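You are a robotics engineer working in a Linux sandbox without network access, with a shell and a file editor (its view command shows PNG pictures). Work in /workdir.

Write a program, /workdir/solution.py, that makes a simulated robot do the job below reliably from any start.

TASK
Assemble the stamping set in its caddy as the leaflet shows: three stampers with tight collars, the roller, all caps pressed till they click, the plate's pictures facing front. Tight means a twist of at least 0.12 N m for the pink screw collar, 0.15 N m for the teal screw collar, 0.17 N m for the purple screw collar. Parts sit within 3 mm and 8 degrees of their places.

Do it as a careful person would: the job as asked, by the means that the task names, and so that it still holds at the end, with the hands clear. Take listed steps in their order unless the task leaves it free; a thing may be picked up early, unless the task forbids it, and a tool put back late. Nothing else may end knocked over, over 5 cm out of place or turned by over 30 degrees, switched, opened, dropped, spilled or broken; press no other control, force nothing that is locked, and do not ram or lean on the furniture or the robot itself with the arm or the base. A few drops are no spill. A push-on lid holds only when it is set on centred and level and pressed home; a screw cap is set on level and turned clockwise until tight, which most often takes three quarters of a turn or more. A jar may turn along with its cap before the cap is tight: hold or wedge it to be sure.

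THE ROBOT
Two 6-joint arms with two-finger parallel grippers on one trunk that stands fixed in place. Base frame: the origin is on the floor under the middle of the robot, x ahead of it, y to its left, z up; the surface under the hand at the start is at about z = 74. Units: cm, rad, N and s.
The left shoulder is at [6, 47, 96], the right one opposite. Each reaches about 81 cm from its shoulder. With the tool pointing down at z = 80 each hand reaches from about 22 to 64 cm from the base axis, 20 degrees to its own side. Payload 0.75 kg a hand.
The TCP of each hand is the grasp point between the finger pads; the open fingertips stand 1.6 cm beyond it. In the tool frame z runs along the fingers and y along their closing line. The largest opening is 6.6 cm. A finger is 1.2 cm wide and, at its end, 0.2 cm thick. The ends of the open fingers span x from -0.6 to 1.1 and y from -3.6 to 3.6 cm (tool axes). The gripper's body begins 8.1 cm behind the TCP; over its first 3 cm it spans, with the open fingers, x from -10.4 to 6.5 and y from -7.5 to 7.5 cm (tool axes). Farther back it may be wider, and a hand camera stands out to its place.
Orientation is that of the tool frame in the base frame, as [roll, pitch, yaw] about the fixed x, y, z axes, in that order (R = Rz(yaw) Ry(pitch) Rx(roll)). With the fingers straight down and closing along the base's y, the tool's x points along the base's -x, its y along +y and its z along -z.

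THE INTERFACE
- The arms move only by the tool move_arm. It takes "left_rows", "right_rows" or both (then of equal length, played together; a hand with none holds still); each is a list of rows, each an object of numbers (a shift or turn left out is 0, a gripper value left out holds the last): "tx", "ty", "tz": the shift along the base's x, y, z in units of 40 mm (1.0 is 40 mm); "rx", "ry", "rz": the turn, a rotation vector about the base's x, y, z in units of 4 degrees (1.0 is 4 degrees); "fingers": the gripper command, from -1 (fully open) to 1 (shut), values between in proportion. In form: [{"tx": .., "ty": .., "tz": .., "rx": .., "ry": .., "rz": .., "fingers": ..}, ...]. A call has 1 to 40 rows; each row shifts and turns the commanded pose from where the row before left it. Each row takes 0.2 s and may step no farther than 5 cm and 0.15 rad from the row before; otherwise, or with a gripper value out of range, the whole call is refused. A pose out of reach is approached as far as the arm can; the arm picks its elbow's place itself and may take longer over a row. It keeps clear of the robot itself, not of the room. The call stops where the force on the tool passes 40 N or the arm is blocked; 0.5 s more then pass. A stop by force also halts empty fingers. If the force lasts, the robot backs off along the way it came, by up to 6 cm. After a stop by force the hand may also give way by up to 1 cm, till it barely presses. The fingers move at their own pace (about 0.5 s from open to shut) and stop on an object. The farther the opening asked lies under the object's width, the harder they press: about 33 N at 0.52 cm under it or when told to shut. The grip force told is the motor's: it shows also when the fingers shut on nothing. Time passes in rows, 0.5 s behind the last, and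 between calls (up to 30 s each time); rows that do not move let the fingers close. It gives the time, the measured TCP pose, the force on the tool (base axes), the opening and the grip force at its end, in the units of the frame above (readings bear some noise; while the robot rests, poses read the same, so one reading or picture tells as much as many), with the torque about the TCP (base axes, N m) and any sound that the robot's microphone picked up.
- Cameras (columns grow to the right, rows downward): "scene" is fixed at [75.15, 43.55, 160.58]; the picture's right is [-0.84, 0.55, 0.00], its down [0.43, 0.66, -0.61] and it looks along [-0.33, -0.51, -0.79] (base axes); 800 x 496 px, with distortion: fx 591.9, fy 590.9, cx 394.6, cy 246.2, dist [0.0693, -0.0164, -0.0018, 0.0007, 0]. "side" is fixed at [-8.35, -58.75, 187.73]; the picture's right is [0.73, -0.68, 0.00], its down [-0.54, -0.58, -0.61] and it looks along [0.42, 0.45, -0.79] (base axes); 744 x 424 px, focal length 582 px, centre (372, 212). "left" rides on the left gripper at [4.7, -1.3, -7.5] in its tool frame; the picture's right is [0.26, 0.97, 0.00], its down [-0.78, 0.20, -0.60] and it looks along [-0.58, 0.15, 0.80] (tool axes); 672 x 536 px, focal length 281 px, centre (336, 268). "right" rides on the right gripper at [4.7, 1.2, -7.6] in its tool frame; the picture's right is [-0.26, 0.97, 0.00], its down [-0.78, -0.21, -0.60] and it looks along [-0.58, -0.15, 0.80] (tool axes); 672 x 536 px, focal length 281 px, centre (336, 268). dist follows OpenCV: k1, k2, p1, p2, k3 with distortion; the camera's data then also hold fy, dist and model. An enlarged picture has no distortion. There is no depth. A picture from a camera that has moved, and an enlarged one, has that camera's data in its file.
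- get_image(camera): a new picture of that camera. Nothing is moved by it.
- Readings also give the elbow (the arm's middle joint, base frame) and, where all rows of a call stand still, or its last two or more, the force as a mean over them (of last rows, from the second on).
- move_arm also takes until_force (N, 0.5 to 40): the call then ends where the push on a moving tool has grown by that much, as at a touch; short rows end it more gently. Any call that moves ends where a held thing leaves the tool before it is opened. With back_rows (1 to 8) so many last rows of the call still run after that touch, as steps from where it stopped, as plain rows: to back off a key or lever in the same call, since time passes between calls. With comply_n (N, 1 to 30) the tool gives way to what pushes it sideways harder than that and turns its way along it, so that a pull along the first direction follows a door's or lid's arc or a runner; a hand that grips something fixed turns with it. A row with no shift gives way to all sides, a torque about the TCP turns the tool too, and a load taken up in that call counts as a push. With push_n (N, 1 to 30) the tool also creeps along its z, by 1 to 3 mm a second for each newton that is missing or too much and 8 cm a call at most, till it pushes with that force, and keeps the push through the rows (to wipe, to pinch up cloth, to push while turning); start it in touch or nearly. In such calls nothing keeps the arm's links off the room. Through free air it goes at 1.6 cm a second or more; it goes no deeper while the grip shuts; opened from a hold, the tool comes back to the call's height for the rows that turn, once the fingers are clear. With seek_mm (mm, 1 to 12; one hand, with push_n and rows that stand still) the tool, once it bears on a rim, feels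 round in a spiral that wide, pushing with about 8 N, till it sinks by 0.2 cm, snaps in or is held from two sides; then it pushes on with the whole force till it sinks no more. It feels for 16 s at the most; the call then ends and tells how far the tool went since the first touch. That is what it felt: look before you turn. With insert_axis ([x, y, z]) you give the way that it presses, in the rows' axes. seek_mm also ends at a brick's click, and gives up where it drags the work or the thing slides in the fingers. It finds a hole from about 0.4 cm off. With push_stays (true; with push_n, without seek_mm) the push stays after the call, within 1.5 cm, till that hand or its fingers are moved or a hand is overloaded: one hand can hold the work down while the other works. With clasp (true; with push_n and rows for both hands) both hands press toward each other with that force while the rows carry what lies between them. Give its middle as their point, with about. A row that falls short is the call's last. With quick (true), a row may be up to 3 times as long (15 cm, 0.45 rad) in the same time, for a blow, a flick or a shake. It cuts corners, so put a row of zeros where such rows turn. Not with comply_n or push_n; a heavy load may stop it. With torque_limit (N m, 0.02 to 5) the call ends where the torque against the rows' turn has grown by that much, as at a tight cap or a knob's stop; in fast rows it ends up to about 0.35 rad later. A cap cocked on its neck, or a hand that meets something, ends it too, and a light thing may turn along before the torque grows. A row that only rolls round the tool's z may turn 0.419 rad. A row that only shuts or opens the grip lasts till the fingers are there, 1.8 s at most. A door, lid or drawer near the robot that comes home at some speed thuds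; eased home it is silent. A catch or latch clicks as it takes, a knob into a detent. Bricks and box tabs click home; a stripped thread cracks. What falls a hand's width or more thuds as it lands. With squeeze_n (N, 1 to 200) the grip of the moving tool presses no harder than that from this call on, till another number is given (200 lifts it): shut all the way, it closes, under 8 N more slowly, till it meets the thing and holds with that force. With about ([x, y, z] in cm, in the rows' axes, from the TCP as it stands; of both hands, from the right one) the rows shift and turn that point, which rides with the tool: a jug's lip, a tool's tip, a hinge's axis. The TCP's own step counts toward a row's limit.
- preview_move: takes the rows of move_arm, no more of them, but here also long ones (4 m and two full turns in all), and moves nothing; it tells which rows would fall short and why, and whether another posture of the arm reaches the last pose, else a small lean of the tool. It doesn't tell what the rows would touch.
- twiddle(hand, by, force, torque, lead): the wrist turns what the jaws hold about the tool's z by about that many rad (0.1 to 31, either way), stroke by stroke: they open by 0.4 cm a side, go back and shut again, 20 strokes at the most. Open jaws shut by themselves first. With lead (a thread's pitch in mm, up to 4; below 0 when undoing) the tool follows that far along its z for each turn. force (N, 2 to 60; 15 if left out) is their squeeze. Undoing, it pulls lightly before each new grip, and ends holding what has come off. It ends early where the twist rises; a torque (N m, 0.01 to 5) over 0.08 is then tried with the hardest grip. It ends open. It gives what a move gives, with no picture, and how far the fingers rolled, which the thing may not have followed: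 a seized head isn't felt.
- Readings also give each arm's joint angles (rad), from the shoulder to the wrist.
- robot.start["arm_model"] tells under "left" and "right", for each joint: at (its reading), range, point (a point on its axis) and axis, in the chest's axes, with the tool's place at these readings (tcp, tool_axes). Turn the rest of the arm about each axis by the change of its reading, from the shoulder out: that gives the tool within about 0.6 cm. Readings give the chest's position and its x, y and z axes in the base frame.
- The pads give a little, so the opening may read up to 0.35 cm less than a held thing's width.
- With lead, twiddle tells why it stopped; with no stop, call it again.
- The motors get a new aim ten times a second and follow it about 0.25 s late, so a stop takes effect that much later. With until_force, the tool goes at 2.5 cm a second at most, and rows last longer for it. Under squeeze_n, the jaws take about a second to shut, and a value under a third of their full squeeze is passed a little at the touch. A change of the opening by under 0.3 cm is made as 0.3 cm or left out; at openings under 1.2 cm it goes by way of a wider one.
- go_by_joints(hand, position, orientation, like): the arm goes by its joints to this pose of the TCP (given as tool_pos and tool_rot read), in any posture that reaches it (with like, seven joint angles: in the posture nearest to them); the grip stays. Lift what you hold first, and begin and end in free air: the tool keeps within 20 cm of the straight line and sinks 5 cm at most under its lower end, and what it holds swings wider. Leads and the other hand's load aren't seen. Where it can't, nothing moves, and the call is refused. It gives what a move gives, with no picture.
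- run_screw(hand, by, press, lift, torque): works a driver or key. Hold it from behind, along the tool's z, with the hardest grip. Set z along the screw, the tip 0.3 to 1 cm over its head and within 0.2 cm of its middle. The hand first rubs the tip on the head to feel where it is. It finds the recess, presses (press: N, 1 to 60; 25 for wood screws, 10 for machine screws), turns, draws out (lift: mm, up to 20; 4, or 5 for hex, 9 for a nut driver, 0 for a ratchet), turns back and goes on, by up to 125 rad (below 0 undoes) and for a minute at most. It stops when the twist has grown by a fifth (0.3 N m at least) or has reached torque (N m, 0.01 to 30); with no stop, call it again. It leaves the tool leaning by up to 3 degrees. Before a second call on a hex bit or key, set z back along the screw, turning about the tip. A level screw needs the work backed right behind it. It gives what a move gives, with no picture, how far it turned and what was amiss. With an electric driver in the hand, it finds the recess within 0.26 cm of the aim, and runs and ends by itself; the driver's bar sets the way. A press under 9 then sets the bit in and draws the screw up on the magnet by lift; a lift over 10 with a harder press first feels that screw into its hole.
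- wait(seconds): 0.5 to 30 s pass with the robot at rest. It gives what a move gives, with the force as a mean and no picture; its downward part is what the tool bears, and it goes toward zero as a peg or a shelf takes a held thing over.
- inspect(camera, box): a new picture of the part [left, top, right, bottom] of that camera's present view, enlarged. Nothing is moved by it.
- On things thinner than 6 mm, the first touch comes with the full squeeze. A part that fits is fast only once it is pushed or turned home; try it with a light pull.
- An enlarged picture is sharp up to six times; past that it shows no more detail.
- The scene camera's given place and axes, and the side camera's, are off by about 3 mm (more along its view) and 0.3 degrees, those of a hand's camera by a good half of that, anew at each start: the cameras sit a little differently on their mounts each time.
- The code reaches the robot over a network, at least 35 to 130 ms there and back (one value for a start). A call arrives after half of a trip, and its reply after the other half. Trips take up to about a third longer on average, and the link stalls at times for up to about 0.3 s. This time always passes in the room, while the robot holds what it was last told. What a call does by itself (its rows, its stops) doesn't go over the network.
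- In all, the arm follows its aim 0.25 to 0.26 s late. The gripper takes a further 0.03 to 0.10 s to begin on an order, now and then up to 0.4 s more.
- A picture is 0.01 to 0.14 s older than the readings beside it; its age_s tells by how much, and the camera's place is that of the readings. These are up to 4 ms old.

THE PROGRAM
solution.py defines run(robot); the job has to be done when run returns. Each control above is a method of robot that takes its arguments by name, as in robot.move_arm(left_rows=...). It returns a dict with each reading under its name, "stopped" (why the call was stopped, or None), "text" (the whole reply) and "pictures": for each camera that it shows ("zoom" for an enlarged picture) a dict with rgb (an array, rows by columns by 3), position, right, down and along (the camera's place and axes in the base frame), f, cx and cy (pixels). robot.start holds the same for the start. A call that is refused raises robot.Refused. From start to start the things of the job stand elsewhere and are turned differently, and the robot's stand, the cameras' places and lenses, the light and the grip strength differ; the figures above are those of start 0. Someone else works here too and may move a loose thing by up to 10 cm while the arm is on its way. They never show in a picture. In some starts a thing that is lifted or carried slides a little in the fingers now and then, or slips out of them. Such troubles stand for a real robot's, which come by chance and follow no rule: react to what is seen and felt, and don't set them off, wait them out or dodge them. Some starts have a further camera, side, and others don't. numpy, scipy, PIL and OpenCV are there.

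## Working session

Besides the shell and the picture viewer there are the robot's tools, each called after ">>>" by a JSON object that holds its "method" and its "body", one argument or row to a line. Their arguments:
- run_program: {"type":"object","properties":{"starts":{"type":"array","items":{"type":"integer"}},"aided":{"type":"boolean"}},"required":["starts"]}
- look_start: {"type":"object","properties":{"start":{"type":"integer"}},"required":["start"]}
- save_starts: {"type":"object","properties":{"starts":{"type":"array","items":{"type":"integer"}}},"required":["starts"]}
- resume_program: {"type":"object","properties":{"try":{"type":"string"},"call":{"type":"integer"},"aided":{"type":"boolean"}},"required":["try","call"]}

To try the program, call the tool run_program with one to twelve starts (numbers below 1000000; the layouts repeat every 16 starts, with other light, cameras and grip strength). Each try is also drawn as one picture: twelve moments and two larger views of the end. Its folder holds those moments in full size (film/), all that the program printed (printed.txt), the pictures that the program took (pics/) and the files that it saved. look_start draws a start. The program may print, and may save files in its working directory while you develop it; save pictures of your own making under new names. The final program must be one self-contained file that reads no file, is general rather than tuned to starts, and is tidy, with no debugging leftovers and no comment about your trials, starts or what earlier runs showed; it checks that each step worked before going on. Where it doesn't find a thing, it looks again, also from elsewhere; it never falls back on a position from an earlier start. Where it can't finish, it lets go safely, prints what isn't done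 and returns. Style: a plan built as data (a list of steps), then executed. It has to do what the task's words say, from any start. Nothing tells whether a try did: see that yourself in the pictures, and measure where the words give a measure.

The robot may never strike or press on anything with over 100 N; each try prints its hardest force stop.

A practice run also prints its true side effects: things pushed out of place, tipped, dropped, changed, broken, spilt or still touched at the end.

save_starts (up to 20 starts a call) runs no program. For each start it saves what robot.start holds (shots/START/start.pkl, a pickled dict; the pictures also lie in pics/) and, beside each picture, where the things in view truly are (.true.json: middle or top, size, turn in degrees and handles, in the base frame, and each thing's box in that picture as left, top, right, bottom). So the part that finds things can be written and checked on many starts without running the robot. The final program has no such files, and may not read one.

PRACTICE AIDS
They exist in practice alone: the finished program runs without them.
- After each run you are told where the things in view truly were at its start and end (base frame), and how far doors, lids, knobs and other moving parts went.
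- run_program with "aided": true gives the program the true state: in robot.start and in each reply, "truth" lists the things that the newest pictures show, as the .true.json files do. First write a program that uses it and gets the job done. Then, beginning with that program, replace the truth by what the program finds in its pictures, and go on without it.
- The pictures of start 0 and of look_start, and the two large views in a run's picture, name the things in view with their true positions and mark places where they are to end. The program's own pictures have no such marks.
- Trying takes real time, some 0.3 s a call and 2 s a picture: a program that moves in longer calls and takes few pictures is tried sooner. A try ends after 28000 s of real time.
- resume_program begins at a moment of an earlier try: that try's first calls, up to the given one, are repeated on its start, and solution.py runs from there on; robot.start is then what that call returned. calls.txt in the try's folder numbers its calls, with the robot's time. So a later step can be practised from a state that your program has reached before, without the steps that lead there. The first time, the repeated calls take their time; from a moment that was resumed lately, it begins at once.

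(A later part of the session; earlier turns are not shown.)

```bash
cd /workdir; cat src/46_find.py
```

```text
# ---------------------------------------------------------------- finding parts

SURE_SCORE, FAIR_SCORE, LEAST_SCORE = 0.75, 0.58, 0.42


@dataclass
class Sighting:
    """A fitted pose, how well it explains the picture in all, and the share of its edges that showed."""
    pose: np.ndarray
    score: float
    support: float = 0.0


def fill(mask, view, points, value):
    corners = cv2.convexHull(np.clip(view.project(points), -1e3, 1e4).astype(np.float32))
    return cv2.fillConvexPoly(mask, np.round(corners * 16).astype(np.int32), value, cv2.LINE_8, 4)


def silhouette(view, shape, pose):
    """The pixels in which a part shows its colour."""
    mask = np.zeros_like(view.clear)
    for piece in shape.pieces:
        fill(mask, view, apply(pose, piece), 1)
    if shape.bore:
        ends = [fill(np.zeros_like(mask), view, apply(pose, ring(shape.bore, height)), 1) for height in (0.3, shape.height)]
        mask &= 1 - (ends[0] & ends[1])
    if shape.kind == 'plate' and apply(inv(pose), view.eye[None])[0, 0] < -0.1:
        face = (shape.points[shape.points[:, 0] < 0] - shape.middle) * [1, 0.97, 0.97] + shape.middle
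        fill(mask, view, apply(pose, face), 0)
    return mask


def template(view, shape, pose):
    """Weights that give the mean inside a part's silhouette less the mean just round it.

    Of a clear jelly that stands upright, the flange's top and the dome show best and count most.
    """
    inside = silhouette(view, shape, pose)
    width = 2 * int(0.45 * view.fineness) + 1
    around = cv2.dilate(inside, cv2.getStructuringElement(cv2.MORPH_ELLIPSE, (width, width))) - inside
    if shape.kind == 'jelly' and pose[2, 2] > 0.9:
        for (height, radius, _), weight in zip(shape.rims, (3, 1, 3)):
            fill(inside, view, apply(pose, ring(radius, height)), weight)
    return (inside / max(inside.sum(), 1) - around / max(around.sum(), 1)).astype(np.float32)


def overlap(view, shape, pose, unlike):
    """How well a part's colour fills its silhouette and, where unlike things lie behind, ends there: 1 at best."""
    weights, evidence = template(view, shape, pose) * view.clear, view.evidence(shape.colour)
    inside, around = np.maximum(weights, 0), np.maximum(-weights, 0) * unlike
    return (inside * evidence).sum() / max(inside.sum(), 0.4) - (around * evidence).sum() / max(around.sum(), 0.4)


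def slide_to_match(view, shape, pose, reach):
    """Slides a part level, by up to reach, to where its silhouette matches best."""
    weights = template(view, shape, pose)
    left, top, width, height = cv2.boundingRect((weights != 0).astype(np.uint8))
    if not width:
        return Sighting(pose, -1.0)
    steps = int(reach * view.fineness)
    evidence = np.where(view.clear, view.evidence(shape.colour), np.float32(0.35))
    evidence = np.pad(evidence, steps)[top:top + height + 2 * steps, left:left + width + 2 * steps]
    scores = cv2.matchTemplate(evidence, weights[top:top + height, left:left + width], cv2.TM_CCORR)
    _, score, _, best = cv2.minMaxLoc(scores)
    middle = shape.middle_at(pose)
    return Sighting(shift(view.on_level(view.project(middle) + np.array(best) - steps, middle[2]) - middle) @ pose, score)


def fit_plate(view, shape, pose, freedom, pivot):
    """Fits the plate by its blue face and rim as a whole, since it is too thin to show two edges."""
    def placed(amounts):
        return nudge(shift(pivot), freedom @ amounts) @ shift(-pivot) @ pose

    def blurred(image, width):
        return cv2.GaussianBlur(image * near, (0, 0), max(width * view.fineness, 0.7))

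    def likeness(amounts, seen, width):
        drawn = blurred(silhouette(view, shape, placed(amounts)), width)
        return (drawn * seen).sum() ** 2 / ((drawn ** 2).sum() * (seen ** 2).sum() + 1.0)

    near = np.zeros_like(view.clear)
    view.hide(apply(pose, shape.points), 2.0 * view.fineness, near, 1)
    near = (near * view.clear).astype(np.float32)
    random, best, spread = np.random.default_rng(0), np.zeros(freedom.shape[1]), np.eye(freedom.shape[1])
    for width in (0.3, 0.25, 0.2, 0.15, 0.1, 0.08, 0.06, 0.06):
        seen = blurred(view.evidence(shape.colour), width)
        trials = np.r_[best[None], best + random.standard_normal((60, len(best))) @ spread.T]
        scores = np.array([likeness(amounts, seen, width) - 0.004 * amounts @ amounts for amounts in trials])
        elite = trials[np.argsort(-scores)[:10]]
        best, spread = elite[0], np.linalg.cholesky(np.cov(elite.T) + 0.004 * np.eye(len(best)))
    return Sighting(placed(best), scores.max(), scores.max())


class Finder:
    """Measures the parts' poses in views of the scene."""

    def __init__(self, scene):
        self.scene = scene

    def window(self, view, part, point, half, fineness):
        """A crop about a point in which the known things in front of it are blanked."""
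        crop = view.crop(point, half, fineness)
        self.scene.mark_zones(crop)
        in_front = [other for other in self.scene.standing([part])
                    if norm(other.middle - view.eye) < norm(point - view.eye) and norm((other.middle - point)[:2]) > 1.5]
        self.scene.cover(crop, in_front, 0.1, crop.clear)
        return crop

    def close_window(self, view, part, pose):
        shape = part.shape
        return self.window(view, part, shape.middle_at(pose), shape.extent + 2.5, 24)

    def unlike(self, crop, part):
        """The pixels in which no other known thing has the part's colour."""
        mask, colour = np.ones_like(crop.clear), part.shape.colour
        self.scene.cover(crop, [other for other in self.scene.standing([part]) if other.shape.colour == colour], 0.1, mask)
        if part.shape.kind == 'barrel':
            crop.hide(apply(self.scene.caddy, np.r_[SOCKETS[colour], 0] + ring(SOCKET_SIZES[colour] * 1.15, 0, 6, np.pi / 6)), 1, mask)
        return mask

    def edges_in_scene(self, part, unlike):
        """The edge model of a part, less what is hidden and with due regard to things of its colour."""
        caddy, others, outline = self.scene.caddy, self.scene.standing([part]), part_edges(part.shape)

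        def model(view, pose):
            edges = outline(view, pose)
            shown = (edges.points[:, 2] > caddy[2, 3] + 0.15) | (self.scene.inset(CADDY_BOX, edges.points) < 0)
            rays = edges.points[:, None] + unit(view.eye - edges.points)[:, None] * np.arange(0.15, 8, 0.3)[:, None]
            for other in others:
                if norm((other.middle - part.shape.middle_at(pose))[:2]) < 2:
                    shown &= shape_distance(other.shape, other.pose, rays).min(1) > 0.04
            beside = view.sample(unlike, view.project(edges.points) + 3 * edges.normals)
            style = np.where(beside, edges.style, CREASE)
            return Edges(edges.points[shown], edges.normals[shown], style[shown], edges.colour)
        return model

    def showing_plate(self, shape, pose):
        """The plate less what is sunk in a slot."""
        foot = pose[:3, 3]
        tops = [self.scene.fixture(box)[0][2, 3] + box[1][2] for box in (PLATE_HOLDER, CADDY_BOX)
                if self.scene.inset(box, foot) > 0 and pose[2, 2] > 0.9]
        sunk = np.clip(max(tops, default=foot[2]) - foot[2], 0, 2)
        return replace(shape, pieces=[np.maximum(shape.points, [-np.inf, -np.inf, sunk])])

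    def refine(self, crop, part, pose, freedom, reach, pivot=None):
        """Fits a part that may be off the pose by reach cm, and scores the fit."""
        shape = part.shape
        pivot = shape.middle_at(pose) if pivot is None else pivot
        if shape.kind == 'plate':
            return fit_plate(crop, self.showing_plate(shape, pose), pose, freedom, pivot)
        finest = max(2.0, 0.08 * crop.fineness)
        reaches = [r for r in reach * crop.fineness * 0.65 ** np.arange(6) if r > finest] + [finest] * 2
        unlike = self.unlike(crop, part)
        fit = fit_edges([crop], self.edges_in_scene(part, unlike), pose, freedom, reaches, pivot)
        support = fit.support * min(1.0, fit.count / 25)
        return Sighting(fit.pose, 0.5 * support + 0.5 * overlap(crop, shape, fit.pose, unlike), support)

    def rest_freedom(self, part, pose):
        """How far a resting part may be off a pose; more where it may lean on the board's edge."""
        middle = part.shape.middle_at(pose)
        leaning = min(abs(self.scene.inset(box, middle)) for box in (BOARD_BOX, CADDY_BOX)) < part.shape.radius + 1
        lying = abs(pose[2, 2]) < 0.7
        tilt = 0.12 if leaning else 0.04 if lying else 0.015
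        return np.diag([0.5, 0.5, 0.35 if leaning else 0.12, tilt, tilt, 0.25])

    def rests(self, shape, point):
        """The ways in which a part may rest at a point, in groups that look alike."""
        spot = self.scene.ground(point)
        groups = []
        for tilt in rad(shape.rests):
            period = shape.symmetry if abs(np.cos(tilt)) > 0.9 else 2 * np.pi
            groups.append([shape.resting(spot, tilt, yaw) for yaw in np.arange(0, max(period - 0.01, 0.01), rad(15))])
        if abs(self.scene.inset(BOARD_BOX, spot)) < shape.radius + 0.5:
            inward = np.diff(self.scene.inset(BOARD_BOX, spot + 0.01 * np.array([[-X, X], [-Y, Y], [Z, Z]])))[:, 0]
            foot = np.r_[spot[:2], self.scene.caddy[2, 3] + BOARD_TOP - BOARD_HEIGHT / 2]
            over_edge = shift(foot) @ turn(unit(np.cross(inward, Z)), BOARD_HEIGHT / (1.6 * shape.radius)) @ shift(-spot)
            groups.append([over_edge @ pose for pose in groups[0]])
        return groups

    def fit_standing(self, view, part, pose, play=1.0):
        """Fits a part that should stand in this pose in a slot or on a stack, with the play that it has there."""
        foot = np.r_[pose[:2, 3], min(pose[2, 3] + 0.7, self.scene.caddy[2, 3] - 1.2)]
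        freedom = np.diag([0.05, 0.05, 0.04, 0.02, 0.02, 0.03 * (part.shape.kind == 'barrel')]) * play
        if part.shape.kind == 'plate':
            freedom = np.diag([0.15, 0.15, 0.1, 0.012, 0.06, 0.012]) * play ** 0.5
        return self.refine(self.close_window(view, part, pose), part, pose, freedom, 0.3 * play ** 0.5, foot)

    def fit_berthed(self, view, part, berth):
        """Fits a part in a berth, where it may also sit askew."""
        straight = self.fit_standing(view, part, berth)
        if straight.score > SURE_SCORE and part.shape.kind != 'plate':
            return straight
        freedom = np.diag([0.4, 0.4, 0.4, 0.15, 0.15, 0.2 * bool(part.shape.symmetry)])
        askew = self.refine(self.close_window(view, part, berth), part, shift(0.3 * Z) @ berth, freedom, 1.0)
        askew.score -= 0.08
        return max(straight, askew, key=lambda s: s.score)

    def fit_resting(self, view, part, pose, reach):
        """Fits a loose part near a pose; one that is not upright has to fit the better."""
        for berth in part.berths:
            if part.shape.alike(berth, pose):
                return self.fit_berthed(view, part, berth)
        crop = self.close_window(view, part, pose)
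        pose = slide_to_match(crop, part.shape, pose, reach).pose
        sighting = self.refine(crop, part, pose, self.rest_freedom(part, pose), 0.45)
        if not part.tumbled:
            sighting.score -= 0.0 if pose[2, 2] > 0.9 else 0.03 if pose[2, 2] > -0.9 else 0.08
        if self.scene.to_holders(part.shape.middle_at(sighting.pose)) < 0.4:
            sighting.score = 0.0
        return sighting

    def identify(self, view, part, point, reach, thorough=False):
        """The best sighting of a loose part within reach of a point."""
        shape = part.shape
        coarse = self.window(view, part, point, shape.extent + reach + 2.5, 9)
        starts = []
        for group in self.rests(shape, point):
            matches = sorted((slide_to_match(coarse, shape, pose, reach) for pose in group), key=lambda s: -s.score)
            starts += matches[:1] + [s for s in matches if s.pose[:3, 2] @ matches[0].pose[:3, 2] < -0.5][:1]
            starts += matches[1:4] if thorough and len(group) == 4 else []
        least = max(0.2, max(start.score for start in starts) - (0.3 if thorough else 0.15))
        sightings = [Sighting(None, 0.0)] + [self.fit_berthed(view, part, berth) for berth in part.berths
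                                             if thorough and norm(shape.middle_at(berth) - point) < reach + 1]
        for start in starts:
            if start.score > least:
                middle = shape.middle_at(start.pose)
                pose = shift(self.settle(view, middle, self.scene.ground(point)[2]) - middle) @ start.pose
                sightings.append(self.fit_resting(view, part, pose, 0.6))
        return max(sightings, key=lambda s: s.score)

    def settle(self, view, middle, assumed):
        """Moves a point along its ray, if the ground under it is not at the assumed height."""
        for drop in (CADDY_HEIGHT, CADDY_HEIGHT + BOARD_HEIGHT, 0.0):
            height = self.scene.caddy[2, 3] - drop
            moved = view.on_level(view.project(middle), middle[2] + height - assumed)
            if abs(self.scene.ground(moved)[2] - height) < 0.01:
                return moved
        return middle

    def seeds(self, view, colour):
        """Spots on and about the board where something of this colour may be."""
        scene, fineness = self.scene, 5
        free = view.clear.copy()
        scene.cover(view, scene.standing(), 0.3, free)
        if colour == 'pale':
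            for box in (PLATE_HOLDER, HANDLE_BLOCK):
                scene.cover_box(view, scene.fixture(box), 0.2, free)
        for colour_in_socket, socket in SOCKETS.items():
            view.hide(apply(scene.caddy, np.r_[socket, 0] + ring(1.2 * SOCKET_SIZES[colour_in_socket], 0)), 1, free)
        if scene.leaflet is not None:
            scene.cover_box(view, scene.leaflet_box(), -0.3, free)
        x, y = np.meshgrid(np.arange(-28, 26, 1 / fineness), np.arange(-47, 47, 1 / fineness), indexing='ij')
        spots = apply(scene.board, np.dstack([x, y, np.full_like(x, BOARD_TOP + 1.2)]))
        pixels = view.project(spots)
        rgb = cv2.GaussianBlur(view.rgb, (0, 0), max(0.3, 0.4 * view.scale(scene.caddy[:3, 3]) / fineness))
        inside = (pixels.clip(0, np.array(rgb.shape[1::-1]) - 1.0))
        usable = view.sample(free, pixels) * (view.local(spots)[..., 2] > 2) * (spots[..., 0] > ROBOT_BENCH[1][0])
        chart = Image(view.sample(rgb, inside), fineness)
        scene.mark_zones(view)
        chart.clear, chart.zones = usable.astype(np.uint8), view.zones[tuple(np.moveaxis(inside.astype(int), 2, 0)[::-1])]
        evidence = chart.evidence(colour) * usable
        blobs = cv2.GaussianBlur(evidence, (0, 0), 0.8 * fineness) - cv2.GaussianBlur(evidence, (0, 0), 3 * fineness)
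        peaks = (blobs == cv2.dilate(blobs, np.ones((5 * fineness, 5 * fineness)))) & (blobs > (0.05 if colour == 'blue' else 0.14))
        return spots[peaks][np.argsort(-blobs[peaks])][:8]

    @staticmethod
    def best_views(views, shape, pose):
        """The three views, at most, that show a place best."""
        points, middle = apply(pose, shape.points[::5]), shape.middle_at(pose)
        merits = [view.sample(view.clear, view.project(points)).mean() ** 6 * min(view.scale(middle), 25) for view in views]
        return [views[index] for index in np.argsort(merits)[::-1][:3] if merits[index] >= min(5, max(merits))]

    def confirm(self, views, part, pose):
        """A sighting as the views that show its place best judge it together."""
        sightings = [self.fit_resting(view, part, pose, 0.8) for view in self.best_views(views, part.shape, pose)]
        sightings.sort(key=lambda s: -s.score)
        return Sighting(sightings[0].pose, np.average([s.score for s in sightings], weights=(3, 2, 1)[:len(sightings)]))

    def judge(self, views, part):
        """How well a part that has been put in its place shows there."""
        return max(self.fit_standing(view, part, part.pose, 2.0).score for view in self.best_views(views, part.shape, part.pose))

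    def search(self, view_groups, parts):
        """Looks for lost parts; later groups of views are searched only for what is still in doubt."""
        views = [view for group in view_groups for view in group]
        for colour in (*HUES, 'blue', 'pale'):
            options = {part: [] for part in parts if part.shape.colour == colour}
            for group in view_groups:
                options = {part: known for part, known in options.items() if part.pose is None or part.score < SURE_SCORE}
                for part in options:
                    part.pose = None
                seeds = [(view, seed) for view in group if options for seed in self.seeds(view, colour)]
                for part, known in options.items():
                    found = [self.identify(view, part, seed, 1.5 + 0.35 * part.shape.height) for view, seed in seeds]
                    found += [Sighting(berth, 1.0) for berth in part.berths]
                    for sighting in sorted(found, key=lambda s: -s.score)[:6]:
                        if sighting.score > LEAST_SCORE and not any(part.shape.alike(sighting.pose, s.pose) for s in known):
                            known.append(self.confirm(views, part, sighting.pose))
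                self.share_out(options)

    def share_out(self, options):
        """Gives each part one of its sightings at most, no two in one place, for the highest total score."""
        def clash(first, second):
            return any(shape_distance(a, pose_a, b.middle_at(pose_b)) < 0.8
                       for (a, pose_a), (b, pose_b) in ((first, second), (second, first)))

        def total(choice):
            chosen = [(part.shape, sighting.pose) for part, sighting in zip(options, choice) if sighting]
            if any(clash(*pair) for pair in itertools.combinations(chosen, 2)):
                return -1.0
            return sum(sighting.score - LEAST_SCORE for sighting in choice if sighting)

        taken = [(part.shape, part.pose) for part in self.scene.standing(options) if not part.placed]
        shortlists = []
        for part, known in options.items():
            free = [s for s in known if not any(clash((part.shape, s.pose), other) for other in taken
                                                if other[0].colour == part.shape.colour)]
            shortlists.append([None] + sorted(free, key=lambda s: -s.score)[:4])
        for part, sighting in zip(options, max(itertools.product(*shortlists), key=total)):
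            if sighting:
                part.pose, part.score = sighting.pose, sighting.score
```

```bash
cd /workdir; ls; wc -l src/*.py; ls runs | tail -30
```

```text
build.py
dev
pics
runs
shots
solution.py
src
start0
tmp
    99 src/10_geometry.py
   130 src/20_arm.py
   287 src/30_view.py
   171 src/35_caddy.py
   180 src/40_parts.py
   126 src/45_scene.py
   323 src/46_find.py
   235 src/50_hand.py
   237 src/55_planner.py
   269 src/60_rig.py
   512 src/70_work.py
  2569 total
026_start46
027_start48
027_start49
027_start50
027_start51
027_start52
027_start53
027_start54
027_start55
027_start56
027_start57
027_start58
027_start63
029_start50
030_start50
031_start12
032_start36
033_start52
034_start64
034_start65
034_start66
034_start68
034_start69
034_start70
034_start73
034_start75
034_start76
034_start77
034_start78
034_start79
```

```bash
cd /workdir; cat src/70_work.py
```

```text
# ---------------------------------------------------------------- the plan

@dataclass(frozen=True)
class Step:
    """What to do with a part of a unit; within a stage, the units may go in any order.

    The part's foot is to be at the seat, in the caddy's frame; it first meets its base (or the caddy)
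    higher by entry. Twist is the least that counts as tight, in N m.
    """
    stage: int
    unit: str
    action: str
    part: str
    base: str = None
    seat: tuple = (0, 0, 0)
    entry: float = 0.0
    twist: float = 0.0

    def __str__(self):
        return f"{self.action.replace('_', ' ')} the {self.part}"


STAMPERS = {'purple': 0.17, 'teal': 0.15, 'pink': 0.12}
THREAD_PITCH, THREAD_LENGTH = 0.2, 0.55
PLAN = [
    *(Step(1, colour, 'put', f'{colour} barrel', None, (*SOCKETS[colour], -1.6), 1.6) for colour in STAMPERS),
    *(Step(2, colour, 'put', f'{colour} jelly', f'{colour} barrel', (*SOCKETS[colour], 2.8), 0.8) for colour in STAMPERS),
    *(step for colour, twist in STAMPERS.items() for step in (
        Step(3, colour, 'put', f'{colour} collar', f'{colour} barrel', (*SOCKETS[colour], 2.8 + THREAD_LENGTH), 0.85),
        Step(3, colour, 'tighten', f'{colour} collar', f'{colour} barrel', (*SOCKETS[colour], 2.8), twist=twist))),
    *(step for colour in STAMPERS for step in (
        Step(4, colour, 'put', f'{colour} cap', f'{colour} collar', (*SOCKETS[colour], 4.08), 0.9),
        Step(4, colour, 'press', f'{colour} cap', f'{colour} collar', (*SOCKETS[colour], 3.91)))),
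    Step(5, 'roller', 'put', 'handle', None, (*SOCKETS['yellow'], -2.0), 2.0),
    Step(6, 'roller', 'put', 'roll', 'handle', (*SOCKETS['yellow'], 3.9), 5.7),
    Step(6, 'roller', 'put', 'end cap', 'handle', (*SOCKETS['yellow'], 9.0), 0.6),
    Step(6, 'roller', 'press', 'end cap', 'handle', (*SOCKETS['yellow'], 8.9)),
    Step(7, 'plate', 'put', 'plate', None, (*SLOT_MIDDLE, -1.6), 1.6),
    Step(7, 'plate', 'push_home', 'plate', None, (*SLOT_MIDDLE, -1.6)),
]
MOST_TRIES, FAR_AWAY, MOST_SLIDE = 6, 70.0, 0.7
SQUEEZES = {'jelly': 15, 'cap': 20, 'roll': 20}
# The height over its seat from which a part that is let go settles by itself.
SETTLES_FROM = {'jelly': 0.5, 'collar': 0.65, 'cap': 0.42, 'roll': 1.0, 'plate': 0.45}
# Where to aim, try by try: beyond the seat as the hand's camera sees it, to its left, and a barrel's spin.
AIMS = ((0, 0, 0), (-0.1, 0, 0), (0.14, 0, 0), (0, 0.14, 0.1), (0, -0.14, -0.1), (-0.22, 0, 0), (0.28, 0, 0))


# ---------------------------------------------------------------- the work

class Assembler(Rig):
    """Carries out the steps."""

    def __init__(self, robot):
        super().__init__(robot)
        self.done, self.tries = set(), Counter()
        self.turned, self.fast = {}, set()

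    def stack(self, spot, but=None):
        return tuple(part for part in self.scene.standing([but]) if part.placed and norm((part.middle - spot)[:2]) < 2)

    def seat_of(self, step):
        return self.scene.caddy @ shift(step.seat)

    def seats_for(self, step):
        """The ways to set a part in. Far away, the plate is set in a little, leaning toward the robot, and slides home."""
        seat = self.seat_of(step)
        seats = [Place(seat, step.entry, self.stack(seat[:3, 3]), is_seat=True)]
        if step.part == 'plate':
            for lean, depth in ((2, 1.2), (5, 0.85), (9, 0.7)):
                pose = seat @ shift((step.entry - 0.3) * Z) @ turn(Y, -rad(lean)) @ shift((0.3 - depth) * Z)
                seats.append(Place(pose, depth, value=0.4 * lean, is_seat=True))
        return seats

    def sits(self, step):
        """Whether a part, as last seen, is in its seat. One that was screwed or clicked on is not taken off again."""
        part, seat = self.scene.parts[step.part], self.seat_of(step)
        if part in self.fast or self.turned.get(part, 0) > np.pi:
            return part.shape.alike(seat, part.pose)
        off = part.middle - part.shape.middle_at(seat)
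        return norm(off[:2]) < (0.6 if step.base else 0.45) and abs(off[2]) < 0.3 and angle_between(part.pose[:3, 2], Z) < rad(8)

    @staticmethod
    def grips(hand, grip):
        return -0.5 - abs(grip.skew) < hand.opening - grip.width < 0.35 + 4 * abs(grip.skew) and hand.opening > 0.04

    def check_grip(self, hand, grip):
        if not self.grips(hand, grip):
            raise Trouble(f'the fingers are {hand.opening:.1f} cm apart and do not hold the part')

    @staticmethod
    def check_hold(hand, place):
        if place.is_seat and (hand.slide > MOST_SLIDE or hand.hold_in_doubt):
            raise Trouble(f'the {hand.part.name} has slid in the fingers')

    def let_go(self, hand, grip, rise):
        hand.relax()
        hand.set_fingers(opening_for(grip))
        hand.part = None
        hand.rise(rise)

    def approach(self, route):
        """Brings a hand over a loose part and measures it from there; gives the grasp."""
        part = route.part
        for _ in range(5):
            grasp = route.choose_grasp()
            hand, seen = grasp.hand, part.pose
            self.travel(hand, lookout(grasp.tool, grasp.rise + 2))
            hand.set_fingers(opening_for(grasp.grip))
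            self.locate(hand, part)
            if not part.shape.alike(seen, part.pose):
                continue
            grasp = route.choose_grasp()
            if grasp.hand is not hand or norm(twist_to(hand.pose, grasp.tool)[3:]) > 0.5:
                continue
            seen = part.pose
            hand.set_fingers(opening_for(grasp.grip))
            hand.land(shift(grasp.rise * Z) @ grasp.tool, tolerance=0.12, tries=2)
            self.locate(hand, part)
            if part.shape.alike(seen, part.pose):
                return replace(grasp, tool=part.shape.carry_along(grasp.tool, seen, part.pose))
            hand.rise(2.0)
        raise Trouble(f'the {part.name} looks different each time')

    def pick(self, part, grasp, origin):
        """Takes up a part and measures how it sits in the fingers. A jelly is not to be held by its flange."""
        hand, grip = grasp.hand, grasp.grip
        for higher in (0.0, 0.3, 0.6):
            if higher:
                hand.set_fingers(opening_for(grip))
            self.come_down(hand, shift(higher * part.pose[:3, 2]) @ grasp.tool, grasp.rise)
            hand.set_fingers(0.0, SQUEEZES.get(part.shape.kind, FULL_SQUEEZE))
            if part.shape.kind != 'jelly' or not 0.02 < hand.opening - grip.width < 0.4:
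                break
        self.check_grip(hand, grip)
        hold = inv(hand.pose) @ part.pose
        hand.part, hand.hold = part, shift(-(hold @ np.r_[0, grip.aside, grip.height, 1])[1] * Y) @ hold
        hand.bumped, part.tumbled = False, False
        self.fast.discard(part)
        self.turned.pop(part, None)
        self.measure_held(hand, self.look(hand), grounded=True)
        hand.glide(shift((origin.entry + 2.0) * Z) @ hand.pose, 0.6)
        self.check_grip(hand, grip)
        self.measure_held(hand, self.look(hand))

    @staticmethod
    def come_down(hand, tool, rise):
        """Brings the open fingers down round a part."""
        hand.land(shift(rise * Z) @ tool, tolerance=0.12, tries=2)
        hand.glide(shift(0.5 * Z) @ tool, 0.6)
        miss = apply(hand.pose, PAD[None])[0] - apply(tool, PAD[None])[0] - 0.5 * Z
        if miss[2] > 0.6:
            raise Trouble('the fingers have met something on the way down')
        hand.glide(shift(-miss) @ tool, 0.3)

    def stray(self, view, part, height):
        """How far a placed part's axis is off at this height; where the caddy shows, small readings are noise."""
        sighting = self.finder.fit_standing(view, part, part.pose)
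        on_axis = np.r_[part.pose[:2, 3], height]
        off = (apply(sighting.pose @ inv(part.pose), on_axis[None])[0] - on_axis) * [1, 1, 0]
        return off * (sighting.support > 0.45) * (ramp(norm(off), 0.2, 0.45) if view.registered else 1.0)

    def line_up(self, hand, place, aim, base):
        """Holds the part just over its place, as the hand's camera sees both; gives the goal, or None if it is not reached."""
        for attempt in range(6):
            view = self.look(hand)
            self.measure_held(hand, view)
            self.check_hold(hand, place)
            goal = shift(self.stray(view, base, aim[2, 3])) @ aim if base else aim
            over = shift((place.entry + 0.45) * Z) @ goal
            error = twist_to(over, hand.part.pose)
            loosely = 1 + 0.3 * attempt if place.entry else 5
            if attempt and norm(error[:2]) < 0.06 * loosely and abs(error[2]) < 0.2 * loosely and norm(error[3:]) < 0.03 * loosely:
                return goal
            if attempt < 5:
                hand.land(over @ inv(hand.hold), hand.hold[:3, 3], tolerance=0.05 if place.entry else 0.3)
        return goal if norm(error[:2]) < 0.4 or not place.entry else None

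    @staticmethod
    def lower(hand, goal, height, twist):
        """Lowers the held part in one smooth move, turning it clockwise; gives the height over its goal that it comes to."""
        top = (hand.pose_at(hand.intent) @ hand.hold)[2, 3] - goal[2, 3]
        heights, angles = np.linspace((top, 0), (height, twist), 7)[1:].T
        hand.follow(hand.joints_for(shift(heights[:, None] * Z) @ goal @ turn(Z, -angles) @ inv(hand.hold)), 0.3, 0.04)
        return (hand.pose @ hand.hold)[2, 3] - goal[2, 3]

    def room_to_turn(self, hand, pose):
        """How far the hand can turn the part that it holds clockwise from this pose."""
        angles, axis = rad(np.arange(5, 91, 5)), pose[:3, 3]
        tools = shift(axis) @ turn(Z, -angles) @ shift(-axis) @ pose @ inv(hand.hold)
        costs = station_cost(self.scene, hand, tools, hand.opening + FINGER_ROOM, 3.0, self.stack(axis), hand.part)
        return max(angles[np.isfinite(np.cumsum(costs))], default=0.0)

    def insert(self, hand, place, goal):
        """Lowers the held part a little way in and, while it follows, on to its goal; gives its height over that.

        A collar is turned meanwhile, which lets it slip over the jelly. Once a part is in, the hand yields to its guide.
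        """
        twist = 0.4 * self.room_to_turn(hand, goal) if place.is_seat and hand.part.shape.kind == 'collar' else 0.0
        most_lag = 0.35
        for height in (*np.arange(place.entry - 0.55, 0.2, -0.8), -0.1):
            reached = self.lower(hand, goal, height, twist)
            if reached - height > most_lag:
                break
            goal = shift(((hand.pose @ hand.hold)[:3, 3] - goal[:3, 3]) * [1, 1, 0]) @ goal @ turn(Z, -twist)
            most_lag, twist = 0.5, 0.7 * twist
        return reached

    def set_down(self, route, step, grasp, places):
        """Sets the held part in the best of these places, aiming a little differently each time that it is held up."""
        hand, part = grasp.hand, route.part
        for beyond, left, spin in AIMS:
            self.check_grip(hand, grasp.grip)
            place, goal = route.choose_place(hand, grasp.grip, places)
            if place is None:
                place, goal = places[-1], grasp.tool @ hand.hold
                lowest = apply(np.array([place.pose, goal]), part.shape.points)[..., 2].min(1)
                goal = shift((lowest[0] - lowest[1]) * Z) @ goal
            self.check_hold(hand, place)
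            tool = goal @ inv(hand.hold)
            self.travel(hand, shift((place.entry + 2.0) * Z) @ tool)
            ahead = unit((tool[:3, :3] @ (PAD - hand.model.mount[:3, 3])) * [1, 1, 0])
            aim = nudge(goal, np.r_[beyond * ahead + left * np.cross(Z, ahead), spin * Z * (part.shape.kind == 'barrel')])
            goal = self.line_up(hand, place, aim, self.scene.parts.get(step.base) if place.is_seat else None)
            if goal is not None:
                self.caddy_touched |= place.is_seat
                height = self.insert(hand, place, goal)
                if height < SETTLES_FROM.get(part.shape.kind, 0.3) or not place.entry:
                    return place
                hand.bumped = True
                hand.relax()
                hand.glide(shift((place.entry + 1.5 - height) * Z) @ hand.pose, 0.6)
            self.measure_held(hand, self.look(hand))
        raise Trouble(f'the {part.name} does not go in')

    def deliver(self, route, step, grasp, origin):
        """Sets the held part in its seat, or down for another grasp; if that fails, back where it came from."""
        hand, part = grasp.hand, route.part
        places = [place for place in route.places if not place.is_seat or abs(grasp.grip.skew) < MOST_SKEW]
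        try:
            place = self.set_down(route, step, grasp, places + [origin])
        except Trouble:
            if self.grips(hand, grasp.grip):
                hand.rise(2.0)
                self.set_down(route, step, grasp, [origin])
            raise
        part.pose, part.placed = hand.pose @ hand.hold, place.is_seat
        if place.is_seat and part.shape.kind == 'collar':
            self.start_thread(hand, part)
        self.let_go(hand, grasp.grip, route.rise(place, grasp.grip))

    def put(self, step):
        part = self.scene.parts[step.part]
        if part.placed:
            return
        if part.pose is None:
            raise Trouble(f'the {part.name} is not to be seen')
        route = Route(self.scene, self.hands, part, self.seats_for(step))
        for _ in range(7):
            grasp, heard = self.approach(route), len(self.link.sounds)
            if self.sits(step):
                return self.count_as_placed(step)
            origin = route.origin()
            self.pick(part, grasp, origin)
            part.expect_at(self.seat_of(step))
            self.deliver(route, step, grasp, origin)
            if part.placed:
                if part.shape.kind == 'cap' and self.clicked(heard):
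                    self.fast.add(part)
                return self.count_as_placed(step) if part.shape.kind == 'plate' else self.check_seated(grasp.hand, step)
        raise Trouble(f'the {part.name} could not be brought to its place')

    def clicked(self, since):
        return any('snap' in sound for sound in self.link.sounds[since:])

    def count_as_placed(self, step):
        part = self.scene.parts[step.part]
        part.pose, part.placed = make_pose(self.seat_of(step)[:3, 3], set_upright(part.pose)), True

    def inspect(self, step):
        """Takes a view of a seat from the front."""
        top = self.seat_of(step)[:3, 3] + SHAPES[step.part].height * Z
        hand, tool = choose_press(self.scene, self.hands, top + 2 * Z, self.stack(top), facing=1.5)
        self.travel(hand, lookout(tool, 3.0))
        hand.set_fingers(FULL_OPENING)
        return self.look(hand)

    def measure_seated(self, view, step):
        """Measures a part that should stand in its seat; tells whether it shows there."""
        part = self.scene.parts[step.part]
        self.count_as_placed(step)
        sighting = self.finder.fit_berthed(view, part, part.pose)
        if sighting.support > 0.45:
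            part.pose = sighting.pose
        return max(sighting.score, sighting.support) >= LEAST_SCORE

    def check_seated(self, hand, step):
        """Looks whether a part stands in its seat and, if it does not seem to, once more from the front."""
        part = self.scene.parts[step.part]
        self.count_as_placed(step)
        hand.glide(hand.pose_at(hand.intent) @ shift(-1.0 * Z))
        if not (self.measure_seated(self.look(hand), step) and self.sits(step)):
            self.count_as_placed(step)
            if not self.measure_seated(self.inspect(step), step):
                raise Trouble(f'the {part.name} does not show in its place')
            if not self.sits(step):
                self.undo(part)
                raise Trouble(f'the {part.name} does not sit right')
        self.count_as_placed(step)

    def turn_about(self, hand, start, axis, angles):
        """Turns the hand clockwise from its start pose about the vertical through the axis, following the thread."""
        screwing = shift(axis - THREAD_PITCH * angles[:, None] / (2 * np.pi) * Z) @ turn(Z, -angles) @ shift(-axis)
        hand.follow(hand.joints_for(screwing @ start), 2.0, 0.1, push=2)

    def start_thread(self, hand, collar):
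        """Gives a collar that has just been set on its first turn, as far as the hand has room."""
        self.turned[collar] = min(self.room_to_turn(hand, collar.pose), rad(45))
        self.turn_about(hand, hand.pose, collar.pose[:3, 3], np.linspace(0, self.turned[collar], 10)[1:])

    @staticmethod
    def resistance(hand):
        """The twist, in N m, that works against a clockwise turn."""
        return -hand.reading('moment') @ hand.pose[:3, 2]

    def stroke(self, hand, collar, axis, sweep, target):
        """Turns a gripped collar by up to the sweep, the slower the nearer the thread's end; tells whether it is tight."""
        start, angle, firm = hand.pose, 0.0, 0.0
        while angle < sweep - 0.01:
            turns = self.turned[collar] / (2 * np.pi)
            step = min(rad(3 if firm else 45 if turns < 2.2 else 15 if turns < 2.8 else 7.5), sweep - angle)
            self.turn_about(hand, start, axis, np.linspace(angle, angle + step, 7)[1:])
            angle, self.turned[collar] = angle + step, self.turned[collar] + step
            resistance = self.resistance(hand)
            if resistance > target + (0.0 if firm else 0.15):
                return True
            firm = firm + step if resistance > 0.11 else 0.0
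            if firm > rad(35) and resistance > 0.7 * target:
                return True
        return False

    def tighten(self, step):
        collar = self.scene.parts[step.part]
        if collar in self.fast:
            return
        self.turned.setdefault(collar, 0.0)
        grip, stack = Grip(0.7, 2 * collar.shape.radius), self.stack(collar.middle)
        axis = self.seat_of(step)[:3, 3]
        hand, first, sweep = choose_stroke(self.scene, self.hands, axis + (grip.height + 0.2) * Z, opening_for(grip), stack)
        self.travel(hand, lookout(first, 4.5))
        hand.set_fingers(opening_for(grip))
        self.look(hand)
        hand.land(shift(2.5 * Z) @ first, tolerance=0.12, tries=2)
        centring = self.stray(self.look(hand), collar, axis[2])
        axis, first = axis + centring, shift(centring - 0.2 * Z) @ first
        for count in itertools.count():
            left = max(THREAD_LENGTH - THREAD_PITCH * self.turned[collar] / (2 * np.pi), 0)
            tool = shift(left * Z) @ first
            if count:
                back = shift(axis) @ turn(Z, np.linspace(-sweep, 0, 13)[1:]) @ shift(-axis) @ tool
                hand.follow(hand.joints_for(back))
            else:
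                hand.glide(tool, 0.6)
            hand.restate()
            clockwise = np.r_[np.cross(-Z, tool[:3, 3] - axis), -Z] * rad(5)
            hand.land(tool, tolerance=0.15, tries=2, onward=clockwise)
            hand.set_fingers(0.0)
            self.check_grip(hand, grip)
            self.caddy_touched = True
            tight = self.stroke(hand, collar, axis, sweep, 2 * step.twist + 0.05)
            hand.relax()
            hand.set_fingers(opening_for(grip))
            collar.pose = make_pose(axis + left * Z, collar.pose[:3, :3])
            if tight:
                self.fast.add(collar)
                break
            if self.turned[collar] > 5 * 2 * np.pi:
                raise Trouble(f'the {collar.name} does not come tight')
        hand.rise(3.0)
        self.check_seated(hand, step)

    def push_down(self, spot, point, forces, facing=0.0):
        """Pushes on a spot with this point of the shut fingers, harder and harder; gives the hand and whether it clicked."""
        hand, tool = choose_press(self.scene, self.hands, spot, self.stack(spot), point, facing)
        heard = len(self.link.sounds)
        self.travel(hand, lookout(tool, 4.0))
        hand.set_fingers(0.0)
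        self.look(hand)
        hand.land(shift(0.6 * Z) @ tool, point, tolerance=0.1, tries=3)
        self.caddy_touched = True
        hand.glide(shift(-0.15 * Z) @ tool, 0.3)
        for force in forces:
            if not self.clicked(heard):
                hand.follow([hand.intent], 0.5, push=force)
        hand.follow([hand.intent], 0.8)
        hand.rise(2.5)
        hand.set_fingers(FULL_OPENING)
        return hand, self.clicked(heard)

    def press(self, step):
        cap = self.scene.parts[step.part]
        if cap in self.fast:
            return
        top = apply(cap.pose, cap.shape.height * Z[None])[0]
        hand, clicked = self.push_down(top, FINGERTIP, (8, 14, 19, 24, 28, 32))
        if clicked:
            self.fast.add(cap)
        self.check_seated(hand, step)
        if not clicked:
            raise Trouble(f'the {cap.name} did not click')

    def push_home(self, step):
        """Looks at the plate from the front; if it is wedged in its slot, pushes its higher corner down."""
        plate = self.scene.parts[step.part]
        for force in (3, 6, 10, None):
            if not self.measure_seated(self.inspect(step), step):
                raise Trouble('the plate does not show in its slot')
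            corners = apply(plate.pose, np.array([-2 * Y, 2 * Y]) + plate.shape.height * Z)
            corner = corners[corners[:, 2].argmax()]
            if corner[2] < self.seat_of(step)[2, 3] + plate.shape.height + 0.3:
                return self.count_as_placed(step)
            if force:
                self.push_down(corner, FINGER_END, [force], facing=1.5)
        self.undo(plate)
        raise Trouble('the plate does not go home')

    def undo(self, part):
        """Counts a part as loose again, and the steps with it and those that build on it as open."""
        first, part.tumbled = next(step for step in PLAN if step.part == part.name), True
        for step in PLAN[PLAN.index(first):]:
            if step.unit == first.unit:
                self.done.discard(step)
                self.scene.parts[step.part].placed = False

    def back_off(self):
        """Opens the fingers and takes the hands clear."""
        for hand in self.hands:
            if hand.parked:
                continue
            if hand.part:
                hand.part.pose, hand.part.tumbled = hand.pose @ hand.hold, True
                hand.part = None
            hand.relax()
            hand.set_fingers(min(hand.opening + FINGER_ROOM, FULL_OPENING))
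            hand.rise(5.0)
            self.park(hand)

    def review(self):
        """Finds the loose parts anew. A placed part that does not show counts as loose only if it is found elsewhere."""
        groups, missing = self.overview(), {}
        for name in dict.fromkeys(step.unit for step in PLAN):
            parts = [self.scene.parts[step.part] for step in PLAN if step.unit == name and step.action == 'put']
            for part in reversed([part for part in parts if part.placed]):
                if self.finder.judge(sum(groups, []), part) > 0.3:
                    break
                missing[part], part.placed = part.pose, False
                part.expect_at(part.pose)
        self.survey(groups)
        strays = [part for part, pose in missing.items() if part.score > FAIR_SCORE and not part.shape.alike(pose, part.pose)]
        for part, pose in missing.items():
            if part not in strays:
                part.pose, part.placed = pose, True
        for part in strays:
            self.undo(part)

    def next_step(self):
        """The open step to take now: one that has failed waits for the others, and parts far away are fetched first."""
        def urgency(step):
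            part = self.scene.parts[step.part]
            far = part.pose is not None and min(norm(part.middle - hand.model.shoulder) for hand in self.hands) > FAR_AWAY
            return step.stage, self.tries[step], step.action == 'put', not far

        firsts = {}
        for step in PLAN:
            if step not in self.done:
                firsts.setdefault(step.unit, step)
        return min((step for step in firsts.values() if self.tries[step] < MOST_TRIES), key=urgency, default=None)

    def assemble(self):
        self.prepare()
        while step := self.next_step():
            self.tries[step] += 1
            try:
                getattr(self, step.action)(step)
                self.done.add(step)
                if self.next_step():
                    continue
            except SETBACKS as trouble:
                print(f'{step}: {trouble}')
            for recovery in (self.back_off, self.review):
                insist(recovery)


def insist(action):
    """Tries an action up to three times."""
    for _ in range(2):
        try:
            return action()
        except SETBACKS as trouble:
            print(trouble)
    return action()


def run(robot):
    assembler = Assembler(robot)
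    try:
        assembler.assemble()
    except SETBACKS as trouble:
        print(f'giving up: {trouble}')
    for step in PLAN:
        if step not in assembler.done:
            print(f'not done: {step}')
```

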